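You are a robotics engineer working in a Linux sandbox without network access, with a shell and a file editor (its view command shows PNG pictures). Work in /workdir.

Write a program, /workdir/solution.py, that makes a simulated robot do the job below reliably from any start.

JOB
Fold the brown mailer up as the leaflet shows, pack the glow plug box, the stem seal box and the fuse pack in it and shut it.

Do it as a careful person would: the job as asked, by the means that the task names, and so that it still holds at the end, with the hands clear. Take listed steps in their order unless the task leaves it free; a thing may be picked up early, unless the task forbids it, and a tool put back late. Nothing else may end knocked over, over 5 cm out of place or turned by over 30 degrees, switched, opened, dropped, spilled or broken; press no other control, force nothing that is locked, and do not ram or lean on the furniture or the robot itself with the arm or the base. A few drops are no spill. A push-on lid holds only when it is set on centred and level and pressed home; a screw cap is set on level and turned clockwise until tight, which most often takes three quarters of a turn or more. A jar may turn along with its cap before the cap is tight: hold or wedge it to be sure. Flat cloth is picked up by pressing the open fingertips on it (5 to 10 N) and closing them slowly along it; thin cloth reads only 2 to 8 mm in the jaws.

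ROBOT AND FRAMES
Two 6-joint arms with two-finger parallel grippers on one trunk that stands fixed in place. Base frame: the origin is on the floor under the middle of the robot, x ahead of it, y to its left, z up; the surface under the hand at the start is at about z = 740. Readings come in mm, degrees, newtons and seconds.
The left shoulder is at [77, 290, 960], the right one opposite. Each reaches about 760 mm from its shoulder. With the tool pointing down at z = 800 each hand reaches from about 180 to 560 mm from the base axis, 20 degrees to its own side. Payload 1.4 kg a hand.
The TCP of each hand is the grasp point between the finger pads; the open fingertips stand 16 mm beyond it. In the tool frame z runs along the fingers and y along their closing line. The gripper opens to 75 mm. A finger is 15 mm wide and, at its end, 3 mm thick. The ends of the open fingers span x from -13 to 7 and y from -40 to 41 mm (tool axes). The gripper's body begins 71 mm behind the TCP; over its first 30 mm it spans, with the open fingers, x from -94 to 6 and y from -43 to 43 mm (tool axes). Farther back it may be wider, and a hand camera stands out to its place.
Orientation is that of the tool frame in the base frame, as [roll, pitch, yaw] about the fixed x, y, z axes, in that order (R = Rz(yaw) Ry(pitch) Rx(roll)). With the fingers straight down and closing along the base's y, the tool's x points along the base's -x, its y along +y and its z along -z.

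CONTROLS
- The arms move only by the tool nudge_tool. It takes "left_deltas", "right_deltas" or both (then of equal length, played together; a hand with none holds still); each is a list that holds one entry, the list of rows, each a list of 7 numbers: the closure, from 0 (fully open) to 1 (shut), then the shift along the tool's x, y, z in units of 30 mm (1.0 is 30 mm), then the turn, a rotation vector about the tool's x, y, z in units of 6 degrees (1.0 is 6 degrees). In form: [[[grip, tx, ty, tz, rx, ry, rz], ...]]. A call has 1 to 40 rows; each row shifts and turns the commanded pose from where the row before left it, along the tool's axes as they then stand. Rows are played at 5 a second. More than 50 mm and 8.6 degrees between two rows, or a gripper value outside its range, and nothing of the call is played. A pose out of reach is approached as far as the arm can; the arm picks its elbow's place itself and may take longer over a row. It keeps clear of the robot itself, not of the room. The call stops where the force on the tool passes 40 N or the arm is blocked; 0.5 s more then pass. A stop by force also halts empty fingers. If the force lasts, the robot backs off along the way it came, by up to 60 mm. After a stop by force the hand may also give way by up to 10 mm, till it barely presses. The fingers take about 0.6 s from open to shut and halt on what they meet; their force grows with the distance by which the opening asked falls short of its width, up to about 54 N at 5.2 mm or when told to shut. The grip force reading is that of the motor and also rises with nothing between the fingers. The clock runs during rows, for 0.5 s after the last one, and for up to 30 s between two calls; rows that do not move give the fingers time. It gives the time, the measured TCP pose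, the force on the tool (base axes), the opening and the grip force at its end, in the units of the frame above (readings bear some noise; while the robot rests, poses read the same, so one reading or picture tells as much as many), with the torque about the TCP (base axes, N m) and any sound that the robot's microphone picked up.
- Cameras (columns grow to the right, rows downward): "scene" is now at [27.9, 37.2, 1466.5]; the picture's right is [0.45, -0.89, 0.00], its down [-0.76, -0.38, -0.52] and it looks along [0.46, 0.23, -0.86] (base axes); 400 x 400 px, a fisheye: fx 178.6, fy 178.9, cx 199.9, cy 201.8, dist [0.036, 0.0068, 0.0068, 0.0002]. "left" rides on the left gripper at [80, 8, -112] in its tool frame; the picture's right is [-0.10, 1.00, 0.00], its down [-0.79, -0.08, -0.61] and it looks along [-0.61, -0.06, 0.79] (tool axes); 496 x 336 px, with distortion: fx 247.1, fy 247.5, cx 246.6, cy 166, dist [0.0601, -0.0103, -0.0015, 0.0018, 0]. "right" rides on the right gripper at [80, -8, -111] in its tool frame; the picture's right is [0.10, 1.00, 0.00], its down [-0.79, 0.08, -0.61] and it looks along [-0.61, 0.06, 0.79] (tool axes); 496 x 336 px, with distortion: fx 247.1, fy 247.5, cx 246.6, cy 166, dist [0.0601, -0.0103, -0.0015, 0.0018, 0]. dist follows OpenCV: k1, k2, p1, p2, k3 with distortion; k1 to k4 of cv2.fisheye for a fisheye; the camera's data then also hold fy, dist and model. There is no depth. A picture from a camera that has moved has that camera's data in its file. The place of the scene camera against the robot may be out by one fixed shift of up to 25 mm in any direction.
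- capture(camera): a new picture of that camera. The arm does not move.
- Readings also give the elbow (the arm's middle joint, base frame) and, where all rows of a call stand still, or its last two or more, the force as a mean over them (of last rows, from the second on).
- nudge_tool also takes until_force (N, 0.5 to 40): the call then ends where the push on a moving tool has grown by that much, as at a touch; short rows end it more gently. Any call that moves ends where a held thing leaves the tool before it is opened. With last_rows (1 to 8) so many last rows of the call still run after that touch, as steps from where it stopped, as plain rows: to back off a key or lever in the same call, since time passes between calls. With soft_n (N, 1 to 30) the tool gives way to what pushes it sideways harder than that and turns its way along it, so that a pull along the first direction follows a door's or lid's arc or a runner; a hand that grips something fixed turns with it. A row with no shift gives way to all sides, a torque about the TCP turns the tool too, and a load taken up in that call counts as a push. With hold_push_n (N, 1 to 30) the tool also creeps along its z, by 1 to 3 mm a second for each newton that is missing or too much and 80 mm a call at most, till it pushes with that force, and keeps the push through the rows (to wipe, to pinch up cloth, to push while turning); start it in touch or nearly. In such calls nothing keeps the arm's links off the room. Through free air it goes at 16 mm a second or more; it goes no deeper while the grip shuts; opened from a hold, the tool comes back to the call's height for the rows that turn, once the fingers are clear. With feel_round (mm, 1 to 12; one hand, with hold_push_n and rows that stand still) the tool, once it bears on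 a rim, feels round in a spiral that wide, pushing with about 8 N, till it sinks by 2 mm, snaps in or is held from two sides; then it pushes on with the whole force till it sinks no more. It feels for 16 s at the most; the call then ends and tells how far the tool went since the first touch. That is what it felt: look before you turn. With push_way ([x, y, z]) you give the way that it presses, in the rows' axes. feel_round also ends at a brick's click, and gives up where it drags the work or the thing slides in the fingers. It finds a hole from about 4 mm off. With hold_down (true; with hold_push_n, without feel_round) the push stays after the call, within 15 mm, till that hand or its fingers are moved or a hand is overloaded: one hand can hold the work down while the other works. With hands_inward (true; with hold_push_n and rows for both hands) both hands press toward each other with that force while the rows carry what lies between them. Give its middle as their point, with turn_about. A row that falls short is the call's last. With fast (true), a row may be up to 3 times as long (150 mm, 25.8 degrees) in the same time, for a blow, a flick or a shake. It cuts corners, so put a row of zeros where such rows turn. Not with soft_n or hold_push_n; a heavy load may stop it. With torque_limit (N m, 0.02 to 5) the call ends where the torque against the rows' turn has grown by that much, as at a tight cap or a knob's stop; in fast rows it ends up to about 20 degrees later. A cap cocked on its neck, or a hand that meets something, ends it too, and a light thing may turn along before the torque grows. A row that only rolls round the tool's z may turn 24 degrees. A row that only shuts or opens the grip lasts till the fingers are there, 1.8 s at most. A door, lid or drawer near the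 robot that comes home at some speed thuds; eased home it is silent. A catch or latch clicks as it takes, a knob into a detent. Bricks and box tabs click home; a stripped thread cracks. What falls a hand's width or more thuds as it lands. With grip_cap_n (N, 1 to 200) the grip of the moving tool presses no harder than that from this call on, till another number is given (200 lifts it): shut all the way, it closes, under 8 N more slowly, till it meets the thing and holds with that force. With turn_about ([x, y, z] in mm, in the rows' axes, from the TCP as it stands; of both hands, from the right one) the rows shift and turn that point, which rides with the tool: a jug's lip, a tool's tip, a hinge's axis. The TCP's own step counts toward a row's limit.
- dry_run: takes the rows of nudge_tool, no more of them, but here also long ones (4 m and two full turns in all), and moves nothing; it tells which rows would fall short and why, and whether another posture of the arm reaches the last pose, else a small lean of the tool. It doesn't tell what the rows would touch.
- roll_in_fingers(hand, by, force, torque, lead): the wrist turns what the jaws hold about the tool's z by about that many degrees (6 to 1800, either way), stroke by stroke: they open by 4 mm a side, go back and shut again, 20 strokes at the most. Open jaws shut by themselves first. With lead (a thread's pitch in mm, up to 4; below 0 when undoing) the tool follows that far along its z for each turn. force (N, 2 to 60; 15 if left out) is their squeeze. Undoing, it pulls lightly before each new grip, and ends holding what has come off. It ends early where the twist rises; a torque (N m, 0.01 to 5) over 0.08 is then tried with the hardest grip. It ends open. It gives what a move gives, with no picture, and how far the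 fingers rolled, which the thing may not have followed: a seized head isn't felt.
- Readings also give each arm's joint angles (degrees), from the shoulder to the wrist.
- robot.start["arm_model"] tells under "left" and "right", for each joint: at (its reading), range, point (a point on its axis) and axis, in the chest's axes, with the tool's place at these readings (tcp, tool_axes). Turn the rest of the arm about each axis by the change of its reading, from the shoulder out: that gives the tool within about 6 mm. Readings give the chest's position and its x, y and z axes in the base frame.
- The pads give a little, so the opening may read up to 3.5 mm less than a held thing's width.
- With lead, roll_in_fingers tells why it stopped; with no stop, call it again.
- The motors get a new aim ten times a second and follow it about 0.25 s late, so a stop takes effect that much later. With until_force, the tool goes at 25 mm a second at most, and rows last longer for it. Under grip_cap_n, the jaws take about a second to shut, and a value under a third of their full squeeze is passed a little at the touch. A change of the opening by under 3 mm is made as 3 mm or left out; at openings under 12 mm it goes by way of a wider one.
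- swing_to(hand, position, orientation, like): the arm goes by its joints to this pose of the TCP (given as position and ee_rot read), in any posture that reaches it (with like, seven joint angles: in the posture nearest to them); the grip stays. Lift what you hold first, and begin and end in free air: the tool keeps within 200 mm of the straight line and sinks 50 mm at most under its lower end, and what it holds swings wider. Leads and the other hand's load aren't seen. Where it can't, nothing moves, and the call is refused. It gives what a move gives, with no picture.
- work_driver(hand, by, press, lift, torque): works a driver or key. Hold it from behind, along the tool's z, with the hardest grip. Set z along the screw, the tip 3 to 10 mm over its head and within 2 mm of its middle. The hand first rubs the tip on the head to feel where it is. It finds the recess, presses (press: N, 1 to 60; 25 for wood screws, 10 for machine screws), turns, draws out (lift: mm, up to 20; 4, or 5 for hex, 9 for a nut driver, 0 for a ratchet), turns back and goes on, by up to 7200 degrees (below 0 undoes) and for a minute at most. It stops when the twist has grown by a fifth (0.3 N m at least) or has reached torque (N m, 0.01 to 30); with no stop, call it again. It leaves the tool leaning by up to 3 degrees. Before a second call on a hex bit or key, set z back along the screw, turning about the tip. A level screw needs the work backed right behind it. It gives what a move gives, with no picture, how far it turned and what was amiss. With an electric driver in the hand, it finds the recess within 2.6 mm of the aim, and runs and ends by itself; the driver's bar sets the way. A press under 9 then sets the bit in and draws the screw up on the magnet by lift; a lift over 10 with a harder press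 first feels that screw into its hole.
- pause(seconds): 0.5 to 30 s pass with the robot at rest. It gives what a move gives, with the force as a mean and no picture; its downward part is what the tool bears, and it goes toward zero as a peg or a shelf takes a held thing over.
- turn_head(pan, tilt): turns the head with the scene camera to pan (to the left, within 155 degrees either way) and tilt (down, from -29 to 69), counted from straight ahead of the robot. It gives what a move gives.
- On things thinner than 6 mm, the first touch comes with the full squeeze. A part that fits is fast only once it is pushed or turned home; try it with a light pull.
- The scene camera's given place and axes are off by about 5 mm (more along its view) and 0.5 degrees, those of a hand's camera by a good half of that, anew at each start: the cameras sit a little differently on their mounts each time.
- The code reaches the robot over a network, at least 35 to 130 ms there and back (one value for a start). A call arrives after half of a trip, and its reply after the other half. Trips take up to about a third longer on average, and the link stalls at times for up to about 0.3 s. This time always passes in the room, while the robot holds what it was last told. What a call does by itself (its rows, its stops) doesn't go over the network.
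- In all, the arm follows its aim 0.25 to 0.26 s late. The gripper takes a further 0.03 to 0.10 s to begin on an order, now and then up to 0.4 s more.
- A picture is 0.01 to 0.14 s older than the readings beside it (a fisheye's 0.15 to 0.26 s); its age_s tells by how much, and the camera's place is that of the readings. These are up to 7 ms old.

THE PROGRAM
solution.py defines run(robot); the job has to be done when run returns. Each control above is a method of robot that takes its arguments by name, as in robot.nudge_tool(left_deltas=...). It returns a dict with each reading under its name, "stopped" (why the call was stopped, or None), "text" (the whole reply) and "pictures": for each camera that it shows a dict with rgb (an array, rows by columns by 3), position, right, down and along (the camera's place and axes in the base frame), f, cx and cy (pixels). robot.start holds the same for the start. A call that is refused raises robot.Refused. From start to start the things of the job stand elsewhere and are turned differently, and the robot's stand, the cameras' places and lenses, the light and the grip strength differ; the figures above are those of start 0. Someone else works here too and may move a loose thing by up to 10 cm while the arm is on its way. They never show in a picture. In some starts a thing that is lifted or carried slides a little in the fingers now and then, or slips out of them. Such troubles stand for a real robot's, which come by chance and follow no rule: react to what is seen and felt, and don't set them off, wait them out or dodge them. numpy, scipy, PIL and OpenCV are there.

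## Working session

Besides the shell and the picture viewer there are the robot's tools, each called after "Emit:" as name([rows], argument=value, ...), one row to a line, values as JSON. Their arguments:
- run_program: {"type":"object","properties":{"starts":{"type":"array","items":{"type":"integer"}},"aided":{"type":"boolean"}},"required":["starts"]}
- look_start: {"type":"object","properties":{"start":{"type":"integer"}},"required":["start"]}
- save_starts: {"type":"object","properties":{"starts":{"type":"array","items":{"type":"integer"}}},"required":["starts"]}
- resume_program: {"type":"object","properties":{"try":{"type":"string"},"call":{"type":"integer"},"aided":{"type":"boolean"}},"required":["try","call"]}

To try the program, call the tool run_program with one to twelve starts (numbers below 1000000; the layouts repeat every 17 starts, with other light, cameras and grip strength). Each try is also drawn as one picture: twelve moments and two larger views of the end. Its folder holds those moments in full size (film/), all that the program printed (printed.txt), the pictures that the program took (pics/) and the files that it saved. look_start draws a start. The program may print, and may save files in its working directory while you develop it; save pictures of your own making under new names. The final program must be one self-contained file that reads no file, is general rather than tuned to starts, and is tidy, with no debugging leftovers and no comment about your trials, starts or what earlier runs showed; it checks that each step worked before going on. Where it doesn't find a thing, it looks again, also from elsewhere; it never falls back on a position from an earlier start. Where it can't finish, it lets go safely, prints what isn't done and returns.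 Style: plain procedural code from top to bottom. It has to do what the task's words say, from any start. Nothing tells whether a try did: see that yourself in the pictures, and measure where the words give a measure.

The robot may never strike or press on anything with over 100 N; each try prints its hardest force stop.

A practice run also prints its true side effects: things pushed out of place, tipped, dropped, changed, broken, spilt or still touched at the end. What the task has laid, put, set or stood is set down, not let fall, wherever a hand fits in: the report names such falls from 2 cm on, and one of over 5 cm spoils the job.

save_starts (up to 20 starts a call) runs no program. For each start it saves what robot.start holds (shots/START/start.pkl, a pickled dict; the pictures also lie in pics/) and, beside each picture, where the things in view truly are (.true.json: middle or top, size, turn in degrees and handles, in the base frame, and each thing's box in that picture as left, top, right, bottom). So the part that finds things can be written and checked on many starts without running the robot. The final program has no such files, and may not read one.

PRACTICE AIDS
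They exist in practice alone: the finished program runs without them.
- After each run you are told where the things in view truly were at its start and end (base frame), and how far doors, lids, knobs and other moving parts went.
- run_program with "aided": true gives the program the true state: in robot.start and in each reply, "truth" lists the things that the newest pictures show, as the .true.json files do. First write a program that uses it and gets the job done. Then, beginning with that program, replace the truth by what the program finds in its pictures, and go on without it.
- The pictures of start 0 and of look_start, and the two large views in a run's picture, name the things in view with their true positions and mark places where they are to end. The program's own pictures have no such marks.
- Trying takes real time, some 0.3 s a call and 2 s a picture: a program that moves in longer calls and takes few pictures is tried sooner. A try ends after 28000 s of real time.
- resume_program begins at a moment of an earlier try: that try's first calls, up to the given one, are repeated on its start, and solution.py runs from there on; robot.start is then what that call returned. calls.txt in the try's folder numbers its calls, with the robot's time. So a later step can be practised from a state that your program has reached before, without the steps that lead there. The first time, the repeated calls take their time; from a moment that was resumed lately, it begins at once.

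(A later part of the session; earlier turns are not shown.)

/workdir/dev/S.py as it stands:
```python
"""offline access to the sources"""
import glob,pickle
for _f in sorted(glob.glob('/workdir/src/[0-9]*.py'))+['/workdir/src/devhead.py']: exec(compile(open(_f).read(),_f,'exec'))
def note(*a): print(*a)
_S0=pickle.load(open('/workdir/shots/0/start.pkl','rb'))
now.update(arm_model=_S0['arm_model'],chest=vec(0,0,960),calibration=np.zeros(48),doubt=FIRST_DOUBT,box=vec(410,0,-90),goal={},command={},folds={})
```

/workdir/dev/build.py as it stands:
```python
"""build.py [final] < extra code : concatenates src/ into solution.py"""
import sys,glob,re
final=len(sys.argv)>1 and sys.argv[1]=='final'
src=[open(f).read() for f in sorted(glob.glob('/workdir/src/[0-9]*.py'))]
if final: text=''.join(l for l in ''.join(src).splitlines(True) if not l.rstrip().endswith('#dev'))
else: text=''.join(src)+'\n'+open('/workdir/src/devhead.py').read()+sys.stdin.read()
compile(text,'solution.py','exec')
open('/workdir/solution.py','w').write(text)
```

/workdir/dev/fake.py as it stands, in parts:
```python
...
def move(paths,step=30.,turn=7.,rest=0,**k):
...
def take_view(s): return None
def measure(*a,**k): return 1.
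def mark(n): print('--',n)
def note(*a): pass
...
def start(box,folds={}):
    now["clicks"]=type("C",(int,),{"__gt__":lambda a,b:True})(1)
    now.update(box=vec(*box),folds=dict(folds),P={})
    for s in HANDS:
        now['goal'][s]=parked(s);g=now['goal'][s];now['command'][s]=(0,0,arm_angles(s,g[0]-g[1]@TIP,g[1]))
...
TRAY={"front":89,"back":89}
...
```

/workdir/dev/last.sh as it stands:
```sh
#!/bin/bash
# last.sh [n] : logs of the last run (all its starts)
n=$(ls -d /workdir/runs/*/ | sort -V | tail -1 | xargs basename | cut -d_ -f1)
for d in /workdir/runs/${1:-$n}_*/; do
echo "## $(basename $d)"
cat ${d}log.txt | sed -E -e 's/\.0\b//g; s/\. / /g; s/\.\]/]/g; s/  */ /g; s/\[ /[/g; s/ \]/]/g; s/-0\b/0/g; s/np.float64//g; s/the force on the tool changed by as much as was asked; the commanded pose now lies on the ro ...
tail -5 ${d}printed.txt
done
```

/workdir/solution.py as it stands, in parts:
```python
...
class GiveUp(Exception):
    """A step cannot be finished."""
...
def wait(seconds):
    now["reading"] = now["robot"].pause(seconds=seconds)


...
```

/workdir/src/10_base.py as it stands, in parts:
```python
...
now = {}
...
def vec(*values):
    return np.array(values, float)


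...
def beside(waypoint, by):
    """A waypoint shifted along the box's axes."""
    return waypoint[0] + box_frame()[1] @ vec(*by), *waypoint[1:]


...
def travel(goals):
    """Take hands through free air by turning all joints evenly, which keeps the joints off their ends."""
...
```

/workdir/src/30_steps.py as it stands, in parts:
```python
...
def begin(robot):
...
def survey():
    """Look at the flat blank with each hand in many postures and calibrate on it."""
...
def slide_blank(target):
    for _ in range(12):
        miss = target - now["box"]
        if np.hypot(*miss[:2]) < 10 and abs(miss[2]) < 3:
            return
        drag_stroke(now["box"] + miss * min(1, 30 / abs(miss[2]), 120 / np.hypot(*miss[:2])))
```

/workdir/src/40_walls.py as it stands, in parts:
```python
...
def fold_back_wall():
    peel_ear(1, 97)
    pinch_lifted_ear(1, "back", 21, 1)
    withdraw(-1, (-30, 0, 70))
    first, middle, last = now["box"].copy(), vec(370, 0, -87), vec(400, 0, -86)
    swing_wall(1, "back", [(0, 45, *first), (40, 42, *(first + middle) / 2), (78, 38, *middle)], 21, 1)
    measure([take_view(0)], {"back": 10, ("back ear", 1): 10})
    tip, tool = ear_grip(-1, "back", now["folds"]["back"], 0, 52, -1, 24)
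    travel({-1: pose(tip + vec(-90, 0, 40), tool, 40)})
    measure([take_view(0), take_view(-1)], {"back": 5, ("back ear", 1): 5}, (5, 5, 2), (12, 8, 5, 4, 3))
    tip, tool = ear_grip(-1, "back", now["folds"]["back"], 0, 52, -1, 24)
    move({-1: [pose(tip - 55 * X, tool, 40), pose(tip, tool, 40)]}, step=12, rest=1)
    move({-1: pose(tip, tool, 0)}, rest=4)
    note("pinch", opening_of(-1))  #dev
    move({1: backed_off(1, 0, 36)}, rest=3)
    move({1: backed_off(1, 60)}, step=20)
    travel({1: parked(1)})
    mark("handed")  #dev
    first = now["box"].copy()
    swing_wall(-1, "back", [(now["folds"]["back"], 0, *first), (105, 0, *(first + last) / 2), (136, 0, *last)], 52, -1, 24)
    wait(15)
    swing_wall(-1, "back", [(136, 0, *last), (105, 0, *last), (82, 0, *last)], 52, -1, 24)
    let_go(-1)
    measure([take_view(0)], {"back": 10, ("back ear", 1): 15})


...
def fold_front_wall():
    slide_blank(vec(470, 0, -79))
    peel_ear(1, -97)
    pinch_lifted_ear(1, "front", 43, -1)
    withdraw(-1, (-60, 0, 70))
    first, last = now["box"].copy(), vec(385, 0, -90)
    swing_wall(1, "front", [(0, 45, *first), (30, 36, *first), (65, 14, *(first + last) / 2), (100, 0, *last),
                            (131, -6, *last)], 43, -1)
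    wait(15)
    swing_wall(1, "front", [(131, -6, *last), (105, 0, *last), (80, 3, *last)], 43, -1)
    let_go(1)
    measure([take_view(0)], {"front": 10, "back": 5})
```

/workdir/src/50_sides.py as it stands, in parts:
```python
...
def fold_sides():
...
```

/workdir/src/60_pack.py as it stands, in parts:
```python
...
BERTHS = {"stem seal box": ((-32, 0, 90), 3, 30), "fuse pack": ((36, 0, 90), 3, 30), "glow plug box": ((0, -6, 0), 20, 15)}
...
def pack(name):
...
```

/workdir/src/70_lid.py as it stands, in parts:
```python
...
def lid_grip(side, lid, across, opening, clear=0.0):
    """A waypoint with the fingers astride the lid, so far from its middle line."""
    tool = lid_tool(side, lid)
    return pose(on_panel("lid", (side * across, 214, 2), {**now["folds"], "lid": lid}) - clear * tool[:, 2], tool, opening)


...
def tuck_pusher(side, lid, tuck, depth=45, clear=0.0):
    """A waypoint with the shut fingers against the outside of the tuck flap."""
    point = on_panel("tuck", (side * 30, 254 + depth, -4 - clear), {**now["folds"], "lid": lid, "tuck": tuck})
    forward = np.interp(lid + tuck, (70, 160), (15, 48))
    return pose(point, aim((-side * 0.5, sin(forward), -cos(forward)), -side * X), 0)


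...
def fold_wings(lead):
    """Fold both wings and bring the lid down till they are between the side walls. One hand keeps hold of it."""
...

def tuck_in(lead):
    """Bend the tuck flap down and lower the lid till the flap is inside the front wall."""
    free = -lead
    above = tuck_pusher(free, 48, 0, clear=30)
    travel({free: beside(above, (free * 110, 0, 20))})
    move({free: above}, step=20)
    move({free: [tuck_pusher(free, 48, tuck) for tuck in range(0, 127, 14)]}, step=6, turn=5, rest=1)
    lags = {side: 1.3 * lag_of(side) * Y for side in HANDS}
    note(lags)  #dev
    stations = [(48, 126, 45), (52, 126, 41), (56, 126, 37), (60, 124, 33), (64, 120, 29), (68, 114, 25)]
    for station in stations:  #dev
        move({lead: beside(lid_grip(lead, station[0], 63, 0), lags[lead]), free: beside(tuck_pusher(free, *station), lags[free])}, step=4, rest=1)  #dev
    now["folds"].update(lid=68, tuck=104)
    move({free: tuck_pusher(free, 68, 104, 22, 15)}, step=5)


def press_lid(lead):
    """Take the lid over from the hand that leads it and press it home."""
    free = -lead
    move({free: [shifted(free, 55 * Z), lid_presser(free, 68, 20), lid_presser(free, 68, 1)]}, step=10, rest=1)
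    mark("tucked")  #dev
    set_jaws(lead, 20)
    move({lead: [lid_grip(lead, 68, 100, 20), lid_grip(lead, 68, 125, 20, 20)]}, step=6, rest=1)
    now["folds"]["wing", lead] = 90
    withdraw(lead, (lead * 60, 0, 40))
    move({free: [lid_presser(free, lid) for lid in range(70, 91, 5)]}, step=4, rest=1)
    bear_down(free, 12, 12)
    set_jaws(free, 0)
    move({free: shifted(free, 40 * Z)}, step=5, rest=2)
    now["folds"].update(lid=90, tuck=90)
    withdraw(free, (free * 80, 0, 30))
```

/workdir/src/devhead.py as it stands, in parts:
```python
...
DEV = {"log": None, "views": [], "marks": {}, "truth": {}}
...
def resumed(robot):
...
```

```bash
cd /workdir && cat src/50_sides.py src/60_pack.py; cat dev/fake.py; dev/last.sh 056; tail -30 solution.py
```

```text
# ---------------------------------------------------------------- ears and side walls

def front_grip(side, angle, along, lean, clear=0.0):
    """Fingertip place and tool axes for pinching the front wall's top edge on one side of its middle."""
    axes, shift = panel_frames({"front": angle})["front"]
    tool = aim(axes @ (-side * sin(lean), cos(lean), 0), -side * X)
    return axes @ (side * along, -114, 1.5) + shift - clear * tool[:, 2], tool


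def hold_front(side, along=70, lean=28):
    """Pinch the front wall and set it upright. That holds the whole mailer."""
    angle = now["folds"]["front"]
    tip, tool = front_grip(side, angle, along, lean, 45)
    travel({side: pose(tip + vec(side * 80, 0, 70), tool, 40)})
    move({side: [pose(tip, tool, 40), pose(*front_grip(side, angle, along, lean), 40)]}, step=12, rest=1)
    move({side: pose(*front_grip(side, angle, along, lean), 0)}, rest=4)
    note("hold", opening_of(side))  #dev
    move({side: pose(*front_grip(side, 90, along, lean), 0)}, turn=4, rest=1)
    now["folds"]["front"] = 88


def release_front(side):
    move({side: backed_off(side, 0, 40)}, rest=3)
    move({side: backed_off(side, 50)}, step=15)
    withdraw(side, (side * 60, 0, 60))


def ear_pusher(side, wall, angle, wall_angle):
    """A waypoint with the shut fingers against the outside of an ear that stands at this angle."""
    way = 1 if wall == "back" else -1
    tip = on_panel((wall + " ear", side), (side * 145, way * 91.5, -4.5), {wall: wall_angle, (wall + " ear", side): angle})
    if wall == "front":
        return pose(tip, leaning(side, 36, -side * X), 0)
    swing = np.interp(angle, (20, 90, 150), (0, 30, 46))
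    tail = cos(swing) * side * X - sin(swing) * Y
    return pose(tip, aim(-sin(47) * tail - cos(47) * Z, cos(swing) * Y + sin(swing) * side * X), 0)


def fold_ear(side, wall):
    """Sweep an ear inward, far enough that it springs back to square."""
    upright = now["folds"][wall]
    start = ear_pusher(side, wall, -24 if wall == "front" else -34, upright)
    travel({side: beside(start, (side * 110, 0, 70))})
    move({side: [beside(start, (side * 45, 0, 10)), start]}, step=20)
    move({side: [ear_pusher(side, wall, angle, upright) for angle in range(-10, 100, 12)]}, step=6, rest=1)
    yielded = upright if wall == "front" else upright - 8
    move({side: [ear_pusher(side, wall, angle, yielded) for angle in range(114, 175, 12)]}, step=6, rest=3)
    move({side: [ear_pusher(side, wall, angle, upright) for angle in range(150, 50, -15)]}, step=10)
    now["folds"][wall + " ear", side] = 84
    withdraw(side, (side * 80, 0, 50))


def side_tool(side, lean):
    """Tool axes that shut across a side wall, lean out to that side, and keep clear of the lid."""
    axes = rot(-side * lean * -Y) @ rot(22 * X)
    return aim(axes @ -Z, axes @ Y)


def inner_wall_point(side, outer, curl, depth=44):
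    """A point on the outside of the inner side wall, when the side is raised and curled so far."""
    return on_panel(("inner", side), (side * (183 + depth), -8, 0),
                    {("outer", side): outer, ("top", side): curl / 2, ("inner", side): curl / 2})


def scoop_side(side):
    """Tilt the mailer by the held front wall and get a finger under the side that hangs free."""
    low, held = side_tool(side, 58), now["goal"][-side]
    tilted = held[0] + 15 * Z, rot(box_frame()[1] @ (-5 * side * Y)) @ held[1], *held[2:]
    travel({side: pose((side * 290, -8, 90), low, 0)})
    move({side: pose((side * 275, -8, 16), low, 0), -side: tilted}, step=20, rest=2)
    move({side: pose((side * 225, -8, 16), low, 0)}, step=12)
    move({side: pose(inner_wall_point(side, 15, 10), low, 0), -side: held}, step=8)


def raise_side(side):
    """Bend a side up to the ears, so that it stays half raised."""
    path = [pose(inner_wall_point(side, outer, 10), side_tool(side, lean), 0)
            for outer, lean in [(30, 58), (45, 56), (60, 54), (75, 52), (90, 52)]]
    move({side: path + path[-2::-1]}, step=10)
    now["folds"]["outer", side] = 45
    move({side: shifted(side, (side * 50, 0, 0))}, step=20)
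    withdraw(side, (side * 20, 0, 70))


def ear_clamp(side, back, height=0.0, push=(0, 0, 0), roll=0.0):
    """A waypoint with the open fingers' slanted sides across the top edges of both ears of a side."""
    tool = rot(-roll * X) @ aim((-side * cos(40), 0, -sin(40)), -Z)
    edge = on_panel(("back ear", side), (side * 123, 130.7, 1.5), {"back": back, ("back ear", side): 88})
    return pose(edge - rot(-roll * X) @ (40 * Y) + height * Z + tool @ (18, 0, 18), tool, 75, push)


def clamp_ears(side):
    """Draw the back wall upright by its ear and keep both walls so by pressing on their ears."""
    back = now["folds"]["back"]
    above = ear_clamp(side, back, 30, roll=4)
    travel({side: beside(above, (side * 90, -20, 50))})
    move({side: [above, ear_clamp(side, back, 8, roll=4)]}, step=15, rest=1)
    move({side: ear_clamp(side, back, 0, (0, -6, -11), 4)}, step=3, rest=1)
    move({side: [ear_clamp(side, angle, 0, (0, -4, -12), 4) for angle in np.linspace(back, 94, 6)]}, step=4, rest=1)
    wanted, angle = tip_of(side)[1] + 11, 87
    for _ in range(5):
        move({side: ear_clamp(side, angle, 0, -12 * Z, 4)}, step=3, rest=1)
        short = wanted - tip_of(side)[1]
        if short < 1:
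            break
        angle -= short / 1.5
    move({side: ear_clamp(side, angle, 0, -12 * Z)}, step=3, rest=1)
    now["folds"]["back"] = 88


def cupped(side, curl, height, push):
    """A waypoint with one fingertip on the curled inner wall and the other against the outer wall."""
    inner, outer = inner_wall_point(side, 90, curl, 42), vec(side * 104.5, -8, height)
    span = inner - outer
    lean = np.degrees(np.arctan2(span[2], abs(span[0])))
    return pose((inner + outer) / 2, side_tool(side, lean), np.linalg.norm(span), -side * push * X)


def roll_side(side):
    """With a finger under a side, raise it, roll its inner half over the ears and press the tabs home."""
    path = [finger(inner_wall_point(side, outer, curl), -side * X, side_tool(side, lean), opening)
            for outer, curl, lean, opening in [(25, 17, 58, 0), (40, 24, 58, 0), (55, 30, 55, 0), (70, 30, 52, 15),
                                               (85, 30, 52, 35), (90, 45, 52, 55)]]
    move({side: path}, step=8, rest=1)
    path = [cupped(side, curl, height, 2) for curl, height in
            [(60, 55), (75, 52), (90, 50), (105, 47), (120, 43), (135, 38), (150, 33)]]
    move({side: path}, step=4, rest=1)
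    now["folds"].update({("outer", side): 90, ("top", side): 90, ("inner", side): 90})


def pinch_under_palm(side, force, opening):
    """With the fingers astride a side, bear on its top and pinch it once."""
    bear_down(side, force)
    set_jaws(side, opening, 4)
    set_jaws(side, 15, 2)


def seat_tabs(side):
    """Squeeze a rolled side flat, bear on its top with the palm and pinch it till its tabs click home."""
    level, palm, middle, heard = side_tool(side, -2), rot(35 * X) @ aim(-Z, Y), side * 99.7, now["clicks"]
    move({side: [pose((side * 86, -8, 26), level, 36), pose((side * 85, -8, 12), level, 39)]}, step=4, rest=1)
    move({side: [pose((side * (105 - opening / 2), -8, 12), level, opening) for opening in (33, 27, 21, 15)]}, step=2)
    move({side: pose((middle, -8, 12), level, 0)}, step=3, rest=4)
    now["box"][:2] += box_frame()[1][:2, 0] * (tip_of(side)[0] - middle)
    move({side: pose((middle, -8, 12), level, 22)}, rest=2)
    move({side: [pose((middle, -4, 24), level, 22), pose((middle, 18, 28), palm, 22), pose((middle, 18, 18), palm, 15)]},
         step=6, turn=4, rest=1)
    for force, opening in [(force, opening) for force in (9, 13, 9, 17) for opening in (8, 9, 6, 0)]:
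        pinch_under_palm(side, force, opening)
        if now["clicks"] > heard:
            break
    for _ in range(2):
        pinch_under_palm(side, 18, 0)
    move({side: pose((middle, 18, 24), palm, 30)}, step=5, rest=1)
    move({side: backed_off(side, 75)}, step=15)
    withdraw(side, (side * 80, 0, 30))
    return now["clicks"] > heard


def fold_ears(side):
    hold_front(-side)
    fold_ear(side, "front")
    measure([take_view(0)], {"back": 10})
    fold_ear(side, "back")


def fold_sides():
    fold_ears(-1)
    release_front(1)
    fold_ears(1)
    scoop_side(1)
    raise_side(1)
    release_front(-1)
    measure([take_view(0)], {"back": 10, "front": 5, ("outer", 1): 10})
    mark("ears")  #dev
    fold_sides2()  #dev
def fold_sides2():  #dev
    hold_front(1, 50, 15)
    clamp_ears(-1)
    release_front(1)
    low = side_tool(1, 58)
    travel({1: pose((290, -8, 90), low, 0)})
    move({1: [pose((280, -8, 28), low, 0), pose((225, -8, 28), low, 0)]}, step=15)
    roll_side(1)
    seat_tabs(1)
    move({-1: shifted(-1, (-12, -8, 24))}, step=10)
    withdraw(-1, (-80, -15, 40))
    measure([take_view(0)], {"back": 5})
    mark("first side")  #dev
    fold_sides3()  #dev
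def fold_sides3():  #dev
    hold_front(1, 58, 22)
    scoop_side(-1)
    roll_side(-1)
    seat_tabs(-1)
    release_front(1)
    measure([take_view(0)], {"back": 5})


# ---------------------------------------------------------------- packing

# Each carton's place in the box frame (X, Y, turn), the level that it rests on and the tilt of the hand.
BERTHS = {"stem seal box": ((-32, 0, 90), 3, 30), "fuse pack": ((36, 0, 90), 3, 30), "glow plug box": ((0, -6, 0), 20, 15)}


def berth_of(name):
    (x, y, turn), level, tilt = BERTHS[name]
    origin, axes = box_frame()
    return vec(*(origin + axes @ (x, y, 0))[:2], now["box"][2] + turn), level, tilt


def pack(name):
    view = take_view(0)
    place = find_carton(view, name)
    note("found", name, place)  #dev
    side = -1 if place[1] > 0 else 1
    berth, level, tilt = berth_of(name)
    grips = [(half_turn, tilt, 0) for half_turn in (0, 180)]
    if pick_up(side, name, place, max(grips, key=lambda grip: grip_room(side, place, grip))):
        set_down(side, name, berth, grips[side > 0 and not BERTHS[name][0][2]], level,
                 box_frame()[1] @ (side * 240, -15, 0))
    travel({side: parked(side)})
"""fake robot: checks joint margins, table clearance, panel hits and hand gaps of every move"""
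from chk import *
import sys,types
CL={}
def _cloud(o,side):
    k=(round(o/3)*3,side)
    if k not in CL: CL[k]=cloud(*k)
    return CL[k]
VERB=dict(all=False)
def _state(side,g,q):
    tip,T,o,_=g;q=arm_angles(side,tip-T@TIP,T,q);c=arm_chain(side,q)
    mg=np.minimum(q-LIM[:,0],LIM[:,1]-q);m=mg.min() if np.linalg.norm(c[0]-tip+T@TIP)<2 else -99
    P,lab=_cloud(o,side);return q,m,int(mg.argmin()),P@T.T+tip,lab
def move(paths,step=30.,turn=7.,rest=0,**k):
    goals=fine_steps(paths,max(step,10),max(turn,5));f=sys._getframe(1)
    if f.f_code.co_name=='travel': f=f.f_back
    M={s:(99,0) for s in paths};Zc={s:999 for s in paths};H={s:{} for s in paths};G=999;XB={s:999 for s in paths}
    for i in range(len(next(iter(goals.values())))):
        for s in paths:
            q,m,j,P,lab=_state(s,goals[s][i],now['command'][s][2]);now['goal'][s]=goals[s][i];now['command'][s]=(0,0,q);now['P'][s]=P
            M[s]=min(M[s],(round(m),j));far=lab%10>0;Zc[s]=min(Zc[s],round(P[far,2].min()-TABLE))
            near=(np.abs(P[:,1])<190)&(P[:,2]<900)
            if near.any(): XB[s]=min(XB[s],round(P[near,0].min()))
            B=to_box(P)
            for n,(R,t) in panel_frames(now['folds']).items():
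                if abs(R[2,2])>.99 and t[2]<1 and now['folds'].get(n,0)==0 and abs(on_panel(n,(*PANELS[n][3][1],0),now['folds'])[2])<5: continue
                Q=(B[far]-t)@R;d=np.hypot(sample(SD[n],Q[:,:2]+500),np.maximum(np.abs(Q[:,2]-1.5)-1.5,0));a=d.argmin()
                nm=(n if isinstance(n,str) else n[0]+'-+'[n[1]>0])
                if d[a]<H[s].get(nm,(7,))[0]: H[s][nm]=(round(float(d[a])),LABEL[lab[far][a]])
        if len(now['P'])==2: G=min(G,round(cKDTree(now['P'][1][::3]).query(now['P'][-1][::3])[0].min()))
    out=''
    for s in paths:
        w=(f" m{M[s][0]}j{M[s][1]}" if M[s][0]<15 else '')+(f" z{Zc[s]}" if Zc[s]<12 else '')+(f" x{XB[s]}" if XB[s]<215 else '')+''.join(f" {n}:{v[0]}{v[1]}" for n,v in H[s].items())
        if w: out+=' '+HANDS[s][0]+w
    if G<50: out+=f' gap{G}'
    if out or VERB['all']: print(f"{f.f_code.co_name}:{f.f_lineno}",out)
    return True
def tip_of(side,offset=(0,0,0)): g=now['goal'][side];return to_box(g[0]+g[1]@vec(*offset))
def opening_of(side): return 2.
def take_view(s): return None
def measure(*a,**k): return 1.
def mark(n): print('--',n)
def note(*a): pass
def wait(s): pass
def start(box,folds={}):
    now["clicks"]=type("C",(int,),{"__gt__":lambda a,b:True})(1)
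    now.update(box=vec(*box),folds=dict(folds),P={})
    for s in HANDS:
        now['goal'][s]=parked(s);g=now['goal'][s];now['command'][s]=(0,0,arm_angles(s,g[0]-g[1]@TIP,g[1]))
def push_of(s): return vec(0,0,-30)
import S as _S
for _n in 'push_of move tip_of opening_of take_view measure mark note wait'.split(): setattr(_S,_n,globals()[_n])

TRAY={"front":89,"back":89}
for _s in (1,-1): TRAY.update({(n,_s):90 for n in("front ear","back ear","outer","top","inner")})
## 056_start0
resumed 054_start0/marks.pkl 0.6
777 pinch_lid r[76 51 156] e[0 0 3] F[0 0 -2] o50 box(414,2,-93) B=89 F=89 Li=88 Lw=-1 Lt=92 lid=-1 Ri=88 Rt=91 tuck=-1
779 pinch_lid r[76 52 156] e[0 0 3] F[-2 2 -4] o2 box(416,1,-93) B=90 lid=6
785 sweep_wing l[-124 100 160] e[0 -4 0] F[2 -4 0] o60 Lw=0
790 sweep_wing l[-75 49 155] e[-2 -3 1] F[1 5 -2] o60 box(418,2,-93) B=91 Lw=116 lid=5
792 fold_wings l[-64 49 154] e[-1 -2 1] F[2 -2 2] o20 box(420,2,-94) Lw=148
795 fold_wings l[-64 51 154] e[-1 -1 1] F[2 -1 -1] o5 box(418,1,-93) F=90 Lw=172 Rw=1
796 fold_wings r[76 52 155] e[0 0 2] F[-1 -1 -1] o50 box(419,0,-92)
799 fold_wings r[204 53 173] e[1 4 -2] F[3 3 0] o50 box(419,0,-91)
802 sweep_wing r[124 101 161] e[0 -3 2] F[0 2 -1] o60 Rw=4
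807 sweep_wing r[84 48 152] e[1 0 -1] F[-2 4 -1] o60 Rw=108
812 fold_wings l[-64 1 131] e[-1 -1 3] F[3 1 -4] o5 r[84 -1 124] e[1 0 -1] F[-2 -1 -2] o60 box(420,0,-90) lid=44
813 fold_wings r[129 4 128] e[1 4 -2] F[1 0 3] o60 Rw=88
815 fold_wings r[189 3 167] e[1 3 -3] F[1 0 3] o60 
=== MARK wings t 816.1 box(420,1,-90) F=90 Li=88 lid=44 tuck=-1
824 tuck_in r[32 -40 210] e[2 -3 -1] F[-2 3 1] o0 
829 tuck_in r[30 -38 112] e[0 0 1] F[-2 4 -4] o0 box(428,2,-89) lid=48 tuck=105
{-1: array([0 , -2.4, 0]), 1: array([0 , 0.2, 0])}
830 tuck_in l[-65 3 126] e[-2 4 -1] F[0 -3 -1] o5 r[30 -37 111] e[0 0 1] F[-3 3 -3] o0 tuck=106
832 tuck_in l[-65 1 123] e[-2 5 0] F[-1 -2 -2] o5 r[30 -40 107] e[0 0 -1] F[1 1 -3] o0 box(429,3,-88) lid=51 tuck=103
833 tuck_in l[-66 -1 120] e[-3 6 1] F[0 -2 -3] o5 r[30 -43 102] e[0 -2 -2] F[0 2 -3] o0 box(430,3,-88) lid=54 tuck=98
834 tuck_in l[-66 -4 116] e[-3 6 2] F[0 -1 -4] o5 r[30 -48 97] e[0 -3 -4] F[0 1 -3] o0 box(431,4,-88) lid=58 tuck=93
835 tuck_in l[-66 -6 111] e[-3 6 3] F[1 -2 -4] o5 r[30 -52 93] e[0 -3 -5] F[0 2 -2] o0 box(431,4,-87) lid=61 tuck=87
836 tuck_in l[-66 -8 106] e[-3 6 2] F[0 -2 -3] o5 r[31 -56 90] e[1 -2 -4] F[0 1 -2] o0 box(432,5,-87) lid=66 tuck=79
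838 tuck_in r[28 -71 100] e[-2 2 0] F[2 -1 2] o0 box(431,5,-87) tuck=58
842 press_lid r[15 -22 119] e[0 5 3] F[0 0 -2] o0 Lo=90
=== MARK tucked t 842.7 box(431,5,-87) B=91 F=90 Lo=90 lid=66 tuck=58
844 press_lid l[-65 -12 104] e[-2 3 0] F[1 0 2] o20 
848 press_lid l[-142 -21 108] e[-1 2 0] F[-2 -1 3] o20 
857 press_lid r[15 -31 82] e[0 5 3] F[-2 -1 -7] o0 lid=86 tuck=51
863 press_lid r[15 -31 80] e[0 5 5] F[-3 2 -10] o0 F=91 lid=87 tuck=45
865 press_lid r[15 -31 113] e[0 5 -1] F[1 -3 2] o0 lid=71
=== MARK shut t 872.8 box(431,4,-87)
    extra = [l.replace("the held thing left the tool; the commanded pose is now the measured one", "LEFT")[:150] for l in r["text"].split("\n") if not l.startswith(("t:", "left_", "right_", "chest", "head", "left joints", "right joints"))]
    if name in DEV.get("quiet", ("travel", "withdraw", "bear_down")) and not extra: return
    if name in ("set_jaws", "travel"): name = f.f_back.f_code.co_name
    s = f"{r['t']:.0f} {name[:10]} "
    for side in paths:
        h = HANDS[side]
        s += f"{h[0]}{tip_of(side).round()} e{(tip_of(side) - to_box(now['goal'][side][0])).round()} F{-(r[h + '_contact_force'] @ box_frame()[1]).round()} o{r[h + '_opening']:.0f} "
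    note(s, parts(changed=True), *extra)
def keep_view(view, reply):
    DEV["views"].append(dict(view, truth=reply.get("truth"), now={k: _pk.loads(_pk.dumps(v)) for k, v in now.items() if k not in ("robot", "reading")}))
    _pk.dump(DEV["views"][-1], open(f"view{len(DEV['views']) - 1:03d}.pkl", "wb"))
def _key(r): return (r["t"], *r["left_position"], *r["right_position"])
def mark(name):
    wait(0.5)
    DEV["marks"][_key(now["reading"])] = _pk.dumps({k: v for k, v in now.items() if k not in ("robot", "reading")})
    _pk.dump(DEV["marks"], open("marks.pkl", "wb"))
    note("=== MARK", name, "t", now["reading"]["t"], parts())
def resumed(robot):
    k = np.array(_key(robot.start))
    M = [(np.abs(np.array(m) - k).sum(), -i, f, m, d) for i, f in enumerate(sorted(_gl.glob("/workdir/runs/*/marks.pkl"))) for m, d in _pk.load(open(f, "rb")).items()]
    best = min(M, key=lambda m: m[:2])
    note("resumed", best[2][14:], round(best[0], 1))
    now["clicks"] = 0
    now.update(_pk.loads(best[4]))
    now["robot"], now["reading"] = robot, robot.start
def run(robot):
    resumed(robot)
    fold_wings(-1);take_view(0);mark("wings");tuck_in(-1);take_view(0);take_view(1);press_lid(-1)
    take_view(0)
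    mark("shut")
```

```bash
cd /workdir && python3 - <<'E'
import re
s=open('src/70_lid.py').read()
a=s.index('def tuck_in(lead):');b=s.index('def press_lid(lead):')
s=s[:a]+'''def tuck_in(lead):
    """Bend the tuck flap down and lower the lid till the flap is inside the front wall."""
    free = -lead
    above = tuck_pusher(free, 48, 0, clear=30)
    travel({free: beside(above, (free * 110, 0, 20))})
    move({free: above}, step=20)
    move({free: [tuck_pusher(free, 48, tuck) for tuck in range(0, 146, 12)]}, step=6, turn=5, rest=1)
    stations = [(52, 146, 47), (56, 146, 47), (60, 144, 47), (64, 140, 46), (68, 134, 43)]
    for station in stations:  #dev
        move({lead: lid_grip(lead, station[0], 63, 0), free: tuck_pusher(free, *station)}, step=4, rest=1)  #dev
    now["folds"].update(lid=68, tuck=104)
    move({free: [tuck_pusher(free, 68, 115, 32), tuck_pusher(free, 68, 100, 22, 15)]}, step=5)


'''+s[b:]
open('src/70_lid.py','w').write(s)
E
python3 dev/build.py <<'E'
def run(robot):
    resumed(robot);note(now["box"],now["folds"])
    keep=now["box"].copy(),dict(now["folds"])
    measure([take_view(0)],{"lid":5,"tuck":5},(10,10,4));now["box"],now["folds"]=keep
    tuck_in(-1);take_view(0);take_view(1);press_lid(-1)
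    take_view(0)
    mark("shut")
E
cd dev && python3 - <<'E'
from fake import *
start((412,2,-92),{**TRAY,"lid":48,("wing",-1):178,("wing",1):90})
move({-1:lid_grip(-1,48,63,0)})
print('go');tuck_in(-1);press_lid(-1)
E
```

```text
<module>:3  l m13j3 lid:0fin- wing-:0fin-
go
tuck_in:82  r tuck:0fin-
tuck_in:85  l lid:0fin- wing-:0fin- r tuck:3body
tuck_in:85  l lid:4fin- wing-:4fin- r tuck:0body
tuck_in:85  r tuck:6body
tuck_in:85  l m7j3
tuck_in:87  r tuck:7fin-
-- tucked
set_jaws:281  l m7j3
press_lid:96  l m8j3
withdraw:77  l m13j3
press_lid:99  r lid:0fin+ tuck:0fin+
set_jaws:281  r lid:0fin- tuck:0fin+
press_lid:102  r lid:0fin- tuck:0fin+
withdraw:77  r m13j3
```

Emit:
resume_program(try="056_start0", call=386, aided=true)

```text
start 0: the program ran to its end; ended at 876 s after 30 calls; force stops 0; side effects: none; picture: runs/057_start0/film.png
truly, at the start (base frame, mm): brown mailer middle [425.0, 25.0, 741.0], turned -102.0 degrees; glow plug box middle [462.0, 378.0, 748.0], turned -87.0 degrees; brown mailer inside top [428.0, 24.0, 743.0], turned -102.0 degrees; stem seal box middle [365.0, -343.0, 748.0], turned 170.0 degrees; fuse pack middle [514.0, -360.0, 748.0], turned 35.0 degrees; brown mailer right inner wall middle [380.0, -190.0, 741.0], turned to 0.0 degrees (shut 90.0, open 0.0); brown mailer right wall top middle [388.0, -151.0, 741.0], turned to 0.0 degrees (shut 90.0, open 0.0); brown mailer left front ear middle [356.0, 170.0, 741.0], turned to -0.0 degrees (shut 90.0, open 0.0); brown mailer front wall middle [329.0, 45.0, 741.0], turned to 0.0 degrees (shut 90.0, open 0.0); brown mailer right outer wall middle [396.0, -112.0, 741.0], turned to 0.0 degrees (shut 90.0, open 0.0); brown mailer right front ear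 middle [304.0, -80.0, 741.0], turned to -0.0 degrees (shut 90.0, open 0.0); brown mailer left outer wall middle [453.0, 162.0, 741.0], turned to 0.0 degrees (shut 90.0, open 0.0); brown mailer right back ear middle [493.0, -120.0, 741.0], turned to 0.0 degrees (shut 90.0, open 0.0); brown mailer left wall top middle [461.0, 201.0, 741.0], turned to 0.0 degrees (shut 90.0, open 0.0); brown mailer left inner wall middle [469.0, 239.0, 741.0], turned to 0.0 degrees (shut 90.0, open 0.0); brown mailer left back ear middle [545.0, 130.0, 741.0], turned to 0.0 degrees (shut 90.0, open 0.0)
truly, at the end (base frame, mm): 
truly, parts that move: brown mailer right inner wall turns from 90 (shut) to 0 (open) degrees: 0 at the start, 0 to 88.2 on the way, 88.2 at the end; brown mailer right wall top turns from 90 (shut) to 0 (open) degrees: 0 at the start, 0 to 91.3 on the way, 91.2 at the end; brown mailer left front ear turns from 90 (shut) to 0 (open) degrees: -0 at the start, -0 to -0 on the way, -0 at the end; brown mailer front wall turns from 90 (shut) to 0 (open) degrees: 0 at the start, 0 to 89.5 on the way, 89.3 at the end; brown mailer right outer wall turns from 90 (shut) to 0 (open) degrees: 0 at the start, 0 to 0 on the way, 0 at the end; brown mailer right front ear turns from 90 (shut) to 0 (open) degrees: -0 at the start, -0 to -0 on the way, -0 at the end; brown mailer left outer wall turns from 90 (shut) to 0 (open) degrees: 0 at the start, 0 to 89.6 on the way, 89.6 at the end; brown mailer right back ear turns from 90 (shut) to 0 (open) degrees: 0 at the start, 0 to 0 on the way, 0 at the end
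```

```bash
cd /workdir && dev/last.sh
```

```text
## 057_start0
resumed 056_start0/marks.pkl 0.4
[410.7 6.1 -93.1] {'back': 90, ('back ear', 1): 84, ('back ear', -1): 84, 'front': 88, ('front ear', 1): 84, ('front ear', -1): 84, ('outer', 1): 90, ('top', 1): 90, ('inner', 1): 90, ('outer', -1): 90, ('top', -1): 90, ('inner', -1): 90, 'lid': 48, ('wing', -1): 178, ('wing', 1): 90}
measured [412.8 7.4 -93.5] {'lid': 47, 'tuck': 0} 8 of 51
824 tuck_in r[32 -39 210] e[2 -2 -1] F[-3 3 1] o0 box(420,1,-90) F=90 Li=88 lid=44 tuck=-1
831 tuck_in r[30 -26 107] e[0 -2 -2] F[-3 5 -2] o0 box(434,3,-87) lid=47 tuck=113
832 tuck_in l[-66 5 123] e[-3 7 0] F[0 -1 -3] o5 r[32 -26 98] e[2 -3 -4] F[1 3 -2] o0 box(435,4,-87) lid=50
833 tuck_in l[-66 3 119] e[-3 7 1] F[1 -1 -3] o5 r[32 -27 92] e[2 -2 -4] F[0 1 -3] o0 box(436,5,-86) lid=54 tuck=112
834 tuck_in l[-66 0 115] e[-3 8 1] F[0 -3 -3] o5 r[30 -31 85] e[0 -3 -4] F[-1 2 -3] o0 box(437,5,-86) lid=58 tuck=109
836 tuck_in l[-67 -2 111] e[-4 8 2] F[0 -2 -3] o5 r[30 -35 80] e[0 -2 -3] F[-1 1 -2] o0 lid=62 tuck=106
837 tuck_in l[-66 -6 106] e[-3 7 3] F[0 -3 -2] o5 r[30 -37 77] e[0 1 0] F[-1 0 -2] o0 box(435,5,-86) F=89 lid=66 tuck=105
840 tuck_in r[27 -73 103] e[-3 1 1] F[2 -3 2] o0 box(434,5,-86)
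844 press_lid r[14 -22 120] e[-1 5 4] F[-1 -1 -4] o0 Lo=90
=== MARK tucked t 844.9 F=89 Lo=90 lid=66 tuck=105
846 press_lid l[-65 -9 104] e[-2 3 1] F[1 1 0] o20 
850 press_lid l[-142 -20 108] e[-1 2 0] F[0 -2 4] o20 
859 press_lid r[14 -31 83] e[-1 5 4] F[-1 -2 -3] o0 lid=86 tuck=94
866 press_lid r[13 -31 73] e[-2 5 5] F[-3 0 -7] o0 lid=91 tuck=88
868 press_lid r[16 -34 106] e[1 2 -2] F[0 0 2] o0 
=== MARK shut t 875.9 
```

View /workdir/runs/057_start0/film.png

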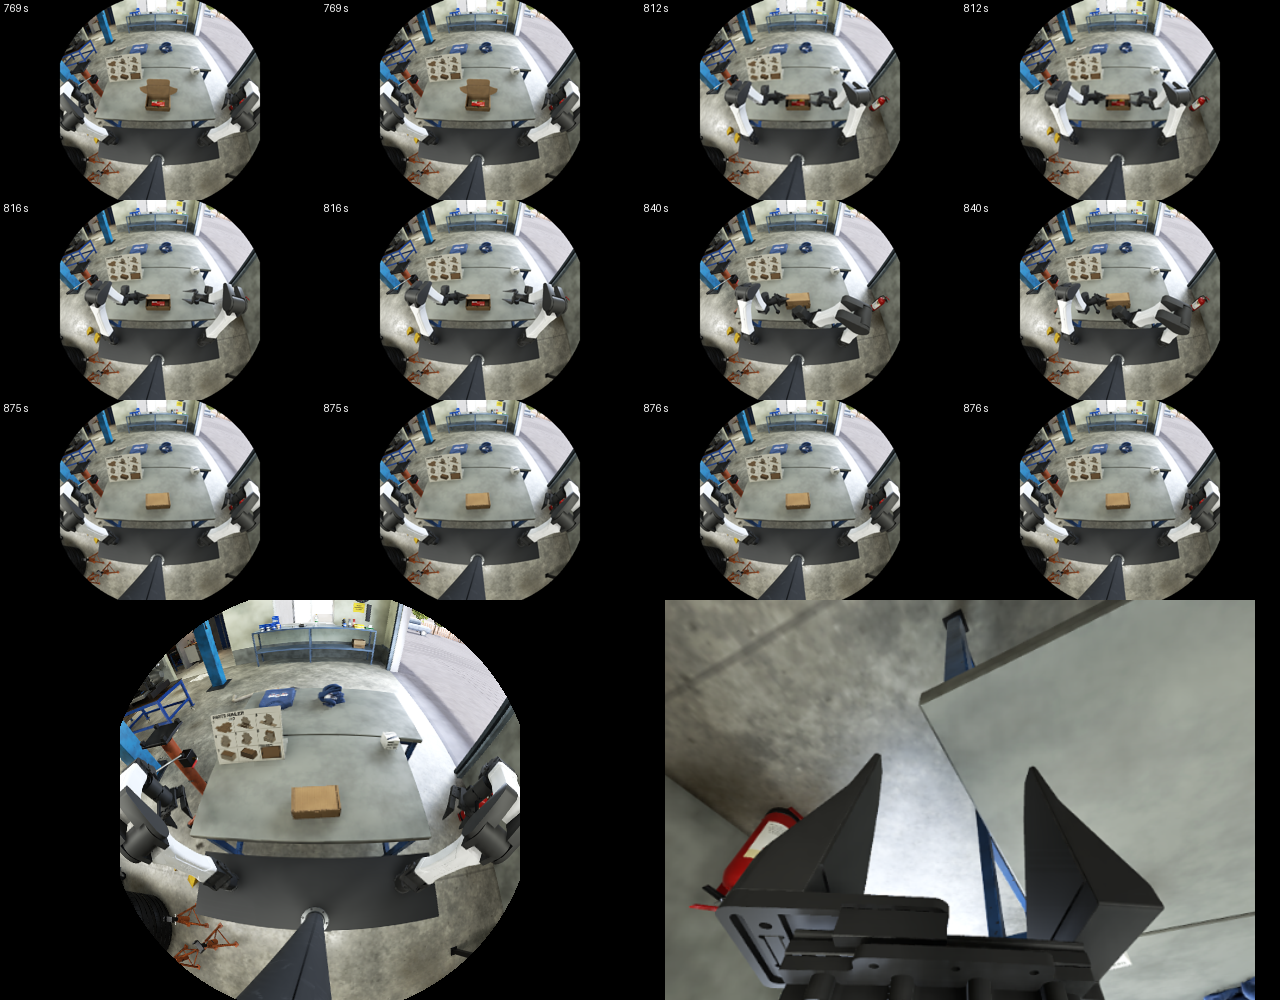

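```bash
cd /workdir
cp -r src bak/src_057; ls runs/057_start0 runs/057_start0/pics; grep -c . runs/057_start0/calls.txt; tail -5 runs/057_start0/calls.txt | cut -c1-300
```

```text
runs/057_start0:
calls.txt
film
film.png
log.txt
marks.pkl
pics
printed.txt
solution.py
view000.pkl
view001.pkl
view002.pkl
view003.pkl

runs/057_start0/pics:
451_scene.json
451_scene.png
461_scene.json
461_scene.png
462_right.json
462_right.png
479_scene.json
479_scene.png
416
412 868.2 s nudge_tool
413 869.9 s nudge_tool
414 874.7 s nudge_tool
415 874.8 s capture
416 875.9 s pause
```

```bash
cd /workdir && python3 - <<'E'
s=open('src/40_walls.py').read()
s=s.replace("    wait(15)\n","").replace('"front", 43, -1','"front", 39, -1').replace("], 43, -1)","], 39, -1)")
open('src/40_walls.py','w').write(s)
s=open('src/devhead.py').read()
s+='''def need(name, **ranges):
    take_view(0); mark(name)
    for k, (lo, hi) in ranges.items():
        v = DEV.get("old", {}).get(k + "=")
        if v is None or not lo <= float(v) <= hi:
            note("!!! FAILED", name, k, v); raise GiveUp(name)
'''
open('src/devhead.py','w').write(s)
E
grep -n "43" src/40_walls.py; cat runs/034_start0/solution.py | tail -12; cat runs/027_start0/solution.py | tail -8; dev/last.sh 027 | head -12; dev/last.sh 036 | head -60
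```

```text
def resumed(robot):
    k = np.array(_key(robot.start))
    M = [(np.abs(np.array(m) - k).sum(), -i, f, m, d) for i, f in enumerate(sorted(_gl.glob("/workdir/runs/*/marks.pkl"))) for m, d in _pk.load(open(f, "rb")).items()]
    best = min(M, key=lambda m: m[:2])
    note("resumed", best[2][14:], round(best[0], 1))
    now.update(_pk.loads(best[4]))
    now["robot"], now["reading"] = robot, robot.start
def run(robot):
    resumed(robot)
    slide_blank(vec(355,0,-103));mark('placed')
    fold_back_wall()
    mark('back')
    move({1:[ear_grip(1,'back',0,45,22,12,outside=-3),ear_grip(1,'back',0,45,22,0)]},rest=4)
    move({-1:[shifted(-1,(0,0,0)),shifted(-1,(-30,0,60)),parked(-1)]})
    take_view(0)
    mark('pinched')
    for th,phi in ((12,42),(25,35),(50,22),(75,5),(90,0),(110,-15),(130,-25)):
        move({1:ear_grip(1,'back',th,phi,22,0)},step=10,turn=5,rest=1)
        note(th,phi)
    take_view(0)
## 027_start0
resumed 025_start0/marks.pkl 0.4
80 drag_stroke l[-121 -21 16] e[-2 -5 3] F[0 0 -1] o0 r[122 12 16] e[3 -4 3] F[0 -1 0] o0 | box(417,-22,-92) 
81 drag_stroke l[-123 -20 1] e[-4 -4 -2] F[0 1 -8] o0 r[123 14 2] e[4 -2 -1] F[-1 1 -6] o0 | box(417,-22,-92) 
84 drag_stroke l[-133 -49 0] e[-6 -8 -3] F[1 -5 -11] o0 r[115 -49 2] e[2 5 -1] F[-2 -7 -13] o0 | box(381,-14,-97) 
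88 drag_stroke l[-491 -202 220] e[1 1 0] F[-2 3 2] o75 r[467 -162 220] e[0 1 0] F[1 1 2] o75 | box(380,-14,-97) 
measured [374.6 -11 -97.3] {} 221 of 370
=== MARK near t 89.2 box(380,-14,-97) 
94 peel r[152 96 49] e[3 -1 1] F[-2 5 -1] o30 l[-9 103 46] e[1 6 1] F[2 3 0] o0 | box(380,-14,-97) 
95 peel r[151 97 10] e[2 0 2] F[0 0 -2] o30 l[-11 96 10] e[-1 -1 2] F[1 2 -1] o0 | box(380,-14,-97) 
97 peel r[151 98 2] e[2 1 -1] F[0 0 -1] o30 l[-12 95 0] e[-2 -2 -3] F[3 6 -11] o0 | box(380,-14,-97) 
98 peel r[138 99 4] e[-4 2 2] F[-6 1 -1] o30 | box(380,-14,-97) 
## 036_start0
resumed 034_start0/marks.pkl 0.7
105 peel_ear r[152 97 50] e[3 0 3] F[-1 3 0] o30 l[-11 103 45] e[-1 6 0] F[1 6 0] o0 | box(368,-6,-100) 
107 peel_ear r[151 97 11] e[2 0 3] F[0 0 -2] o30 l[-12 97 10] e[-2 0 2] F[0 0 -2] o0 | box(368,-6,-100) 
108 peel_ear r[153 98 1] e[4 1 -1] F[-1 0 -7] o30 l[-12 96 0] e[-2 -1 -3] F[1 -3 -15] o0 | box(368,-6,-100) 
110 peel_ear r[136 100 3] e[-6 3 2] F[-11 5 -5] o31 | box(368,-6,-100) 
114 peel_ear r[117 100 45] e[0 3 1] F[-10 -2 -6] o31 | box(368,-5,-100) Rbe=48
116 peel_ear r[152 97 53] e[0 0 -1] F[1 -5 0] o30 | box(368,-5,-100) Rbe=21
118 pinch_lifted r[160 111 17] e[3 -1 2] F[0 4 -2] o24 | box(368,-5,-100) Rbe=21
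122 pinch_lifted r[122 111 24] e[1 -1 2] F[0 7 0] o2 | box(368,-6,-100) Rbe=45
pinch 1.9
123 withdraw l[-41 100 68] e[-1 3 -5] F[-1 -1 2] o0 | box(369,-6,-100) Rbe=45
127 travel l[-453 -212 220] e[-1 2 0] F[3 -2 -2] o75 | box(369,-7,-100) Rbe=45
133 swing_wall r[122 47 54] e[-1 -7 -1] F[0 0 -4] o2 | box(379,6,-93 z2 t1) B=73 Rbe=33
measured [374.7 9.7 -92.3] {'back': 73, 'back ear+': 38} 224 of 284
137 travel l[-215 76 89] e[-2 0 -1] F[0 3 0] o40 | box(380,7,-92 z2 t2) B=73 Rbe=33
measured [374.9 7.7 -92.5] {'back': 75, 'back ear+': 38} 465 of 611
140 fold_back_wa l[-126 71 46] e[-3 -3 -4] F[1 -5 2] o40 | box(380,7,-92 z3 t2) B=73 Rbe=33
142 fold_back_wa l[-126 72 47] e[-2 -3 -3] F[1 0 0] o2 | box(380,6,-92 z3 t2) B=73 Rbe=33
pinch 2.1
144 fold_back_wa r[126 58 56] e[0 -3 1] F[0 0 -1] o36 | box(380,6,-92 z3 t2) B=72 Rbe=22
145 fold_back_wa r[174 41 84] e[2 5 1] F[1 -3 2] o36 | box(380,6,-92 z3 t2) B=72 Rbe=22
149 travel r[494 -123 218] e[0 1 -2] F[0 1 2] o75 | box(380,6,-92 z3 t2) B=72 F=2 Rbe=22
=== MARK handed t 150 box(380,6,-92 z3 t2) B=71 F=2 Rbe=22
154 swing_wall l[-122 20 37] e[2 -5 0] F[1 0 -2] o2 | box(388,-6,-88 z5 t1) B=132 Lbe=2 Rbe=5
174 swing_wall l[-126 69 50] e[-2 0 -2] F[0 4 -1] o2 | box(408,-3,-85 z5 t2) B=80 Rbe=11
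176 let_go l[-125 68 50] e[-2 -1 -1] F[-1 -1 0] o36 | box(407,-3,-85) B=73 Rbe=11
177 let_go l[-184 69 59] e[0 1 -2] F[0 0 1] o36 | box(407,-3,-85) B=73
178 withdraw l[-223 42 110] e[1 3 -1] F[1 -3 1] o36 | box(407,-3,-85) B=73
182 travel l[-491 -133 220] e[0 3 0] F[4 -3 -1] o75 | box(407,-3,-85) 
measured [405.2 0.6 -85.3] {'back': 74, 'back ear+': 30} 234 of 296
=== MARK back t 183.3 box(407,-3,-85) 
186 drag_stroke l[-219 -4 15] e[-4 -4 2] F[0 0 -1] o0 r[217 -6 15] e[2 -6 2] F[-1 1 -1] o0 | box(407,-3,-85) Rbe=11
188 drag_stroke l[-220 -3 1] e[-5 -3 -2] F[1 2 -3] o0 r[218 -3 2] e[3 -3 -1] F[1 2 -6] o0 | box(407,-3,-85) Rbe=11
191 drag_stroke l[-209 53 1] e[-2 12 -2] F[0 3 -6] o0 r[223 102 1] e[3 14 -2] F[0 7 -6] o0 | box(465,-5,-81) Rbe=11
195 drag_stroke l[-492 -135 221] e[0 0 1] F[-2 3 1] o75 r[464 -213 218] e[-1 1 -2] F[0 1 3] o75 | box(464,-5,-81) 
measured [463.6 -1.1 -81.2] {} 219 of 321
199 peel_ear r[152 -99 49] e[2 -2 2] F[-1 4 -1] o30 l[-14 -97 47] e[-4 0 2] F[2 2 0] o0 | box(464,-5,-81) B=70 Rbe=11
200 peel_ear r[151 -98 9] e[1 -1 2] F[0 1 -1] o30 l[-13 -97 9] e[-3 0 1] F[0 1 -3] o0 | box(464,-5,-81) B=70 Rbe=11
202 peel_ear r[153 -96 1] e[3 1 0] F[1 2 -8] o30 l[-16 -98 0] e[-6 -1 -3] F[4 3 -15] o0 | box(464,-5,-81) B=70 Rbe=11
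204 peel_ear r[137 -97 3] e[-5 0 2] F[-10 1 -4] o31 | box(464,-5,-81) B=70 Rbe=11
208 peel_ear r[119 -97 44] e[1 0 0] F[-10 -1 -7] o31 | box(464,-5,-81) B=70 Rbe=11 Rfe=47
210 peel_ear r[153 -96 53] e[0 1 -1] F[2 -4 2] o30 | box(464,-5,-81) B=70 Rbe=11 Rfe=20
213 pinch_lifted r[160 -117 15] e[3 -5 0] F[-15 14 -17] o24 | box(465,-4,-81) B=70 Rbe=11 Rfe=19
216 pinch_lifted r[121 -112 27] e[0 0 5] F[-3 4 -1] o2 | box(467,0,-79) B=70 Rbe=11 Rfe=44
pinch 2.1
218 withdraw l[-70 -93 71] e[0 4 -2] F[-2 -2 1] o0 | box(467,0,-79) B=70 Rfe=44
222 travel l[-511 -156 218] e[0 1 -2] F[0 0 2] o75 | box(467,1,-79) B=70 Rbe=11 Rfe=44
231 swing_wall r[128 -27 46] e[-1 3 5] F[1 2 -3] o2 | box(406,-3,-94 z2 t1) B=69 F=127 Rbe=11 Rfe=-2
251 swing_wall r[130 -71 53] e[0 -3 1] F[0 -1 2] o2 | box(393,-3,-93 z5 t2) B=69 F=82 Rbe=11 Rfe=5 Ro=2
253 let_go r[129 -70 54] e[0 -2 3] F[-1 -2 2] o36 | box(394,-3,-94) B=68 F=75 Rbe=11 Rfe=5
254 let_go r[191 -64 64] e[2 5 2] F[1 2 -1] o36 | box(394,-3,-94) B=68 F=75 Rbe=11 Rfe=5
256 withdraw r[231 -95 112] e[1 4 0] F[1 0 2] o36 | box(394,-3,-94) B=68 F=75 Rbe=11 Rfe=5
259 travel r[480 -153 221] e[0 2 1] F[-1 -2 -1] o75 | box(394,-3,-94) Rfe=5
measured [391 0.1 -93.2] {'front': 74, 'back': 70} 225 of 321
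=== MARK front t 260.5 box(394,-3,-94) 
```

```bash
cd /workdir && python3 dev/build.py <<'E'
def run(robot):
  try:
    begin(robot);survey();slide_blank(vec(355,0,-103));need("placed")
    fold_back_wall();need("back",B=(60,100))
    fold_front_wall();need("front",F=(60,100))
    fold_sides()
    need("sides",Li=(85,95),Ri=(85,95),Lo=(87,93),Ro=(87,93))
    for n in BERTHS: pack(n)
    need("packed")
    fold_wings(-1);need("wings");tuck_in(-1);press_lid(-1)
    need("shut",lid=(86,95))
  except GiveUp: pass
E
```

```text
(no output)
```

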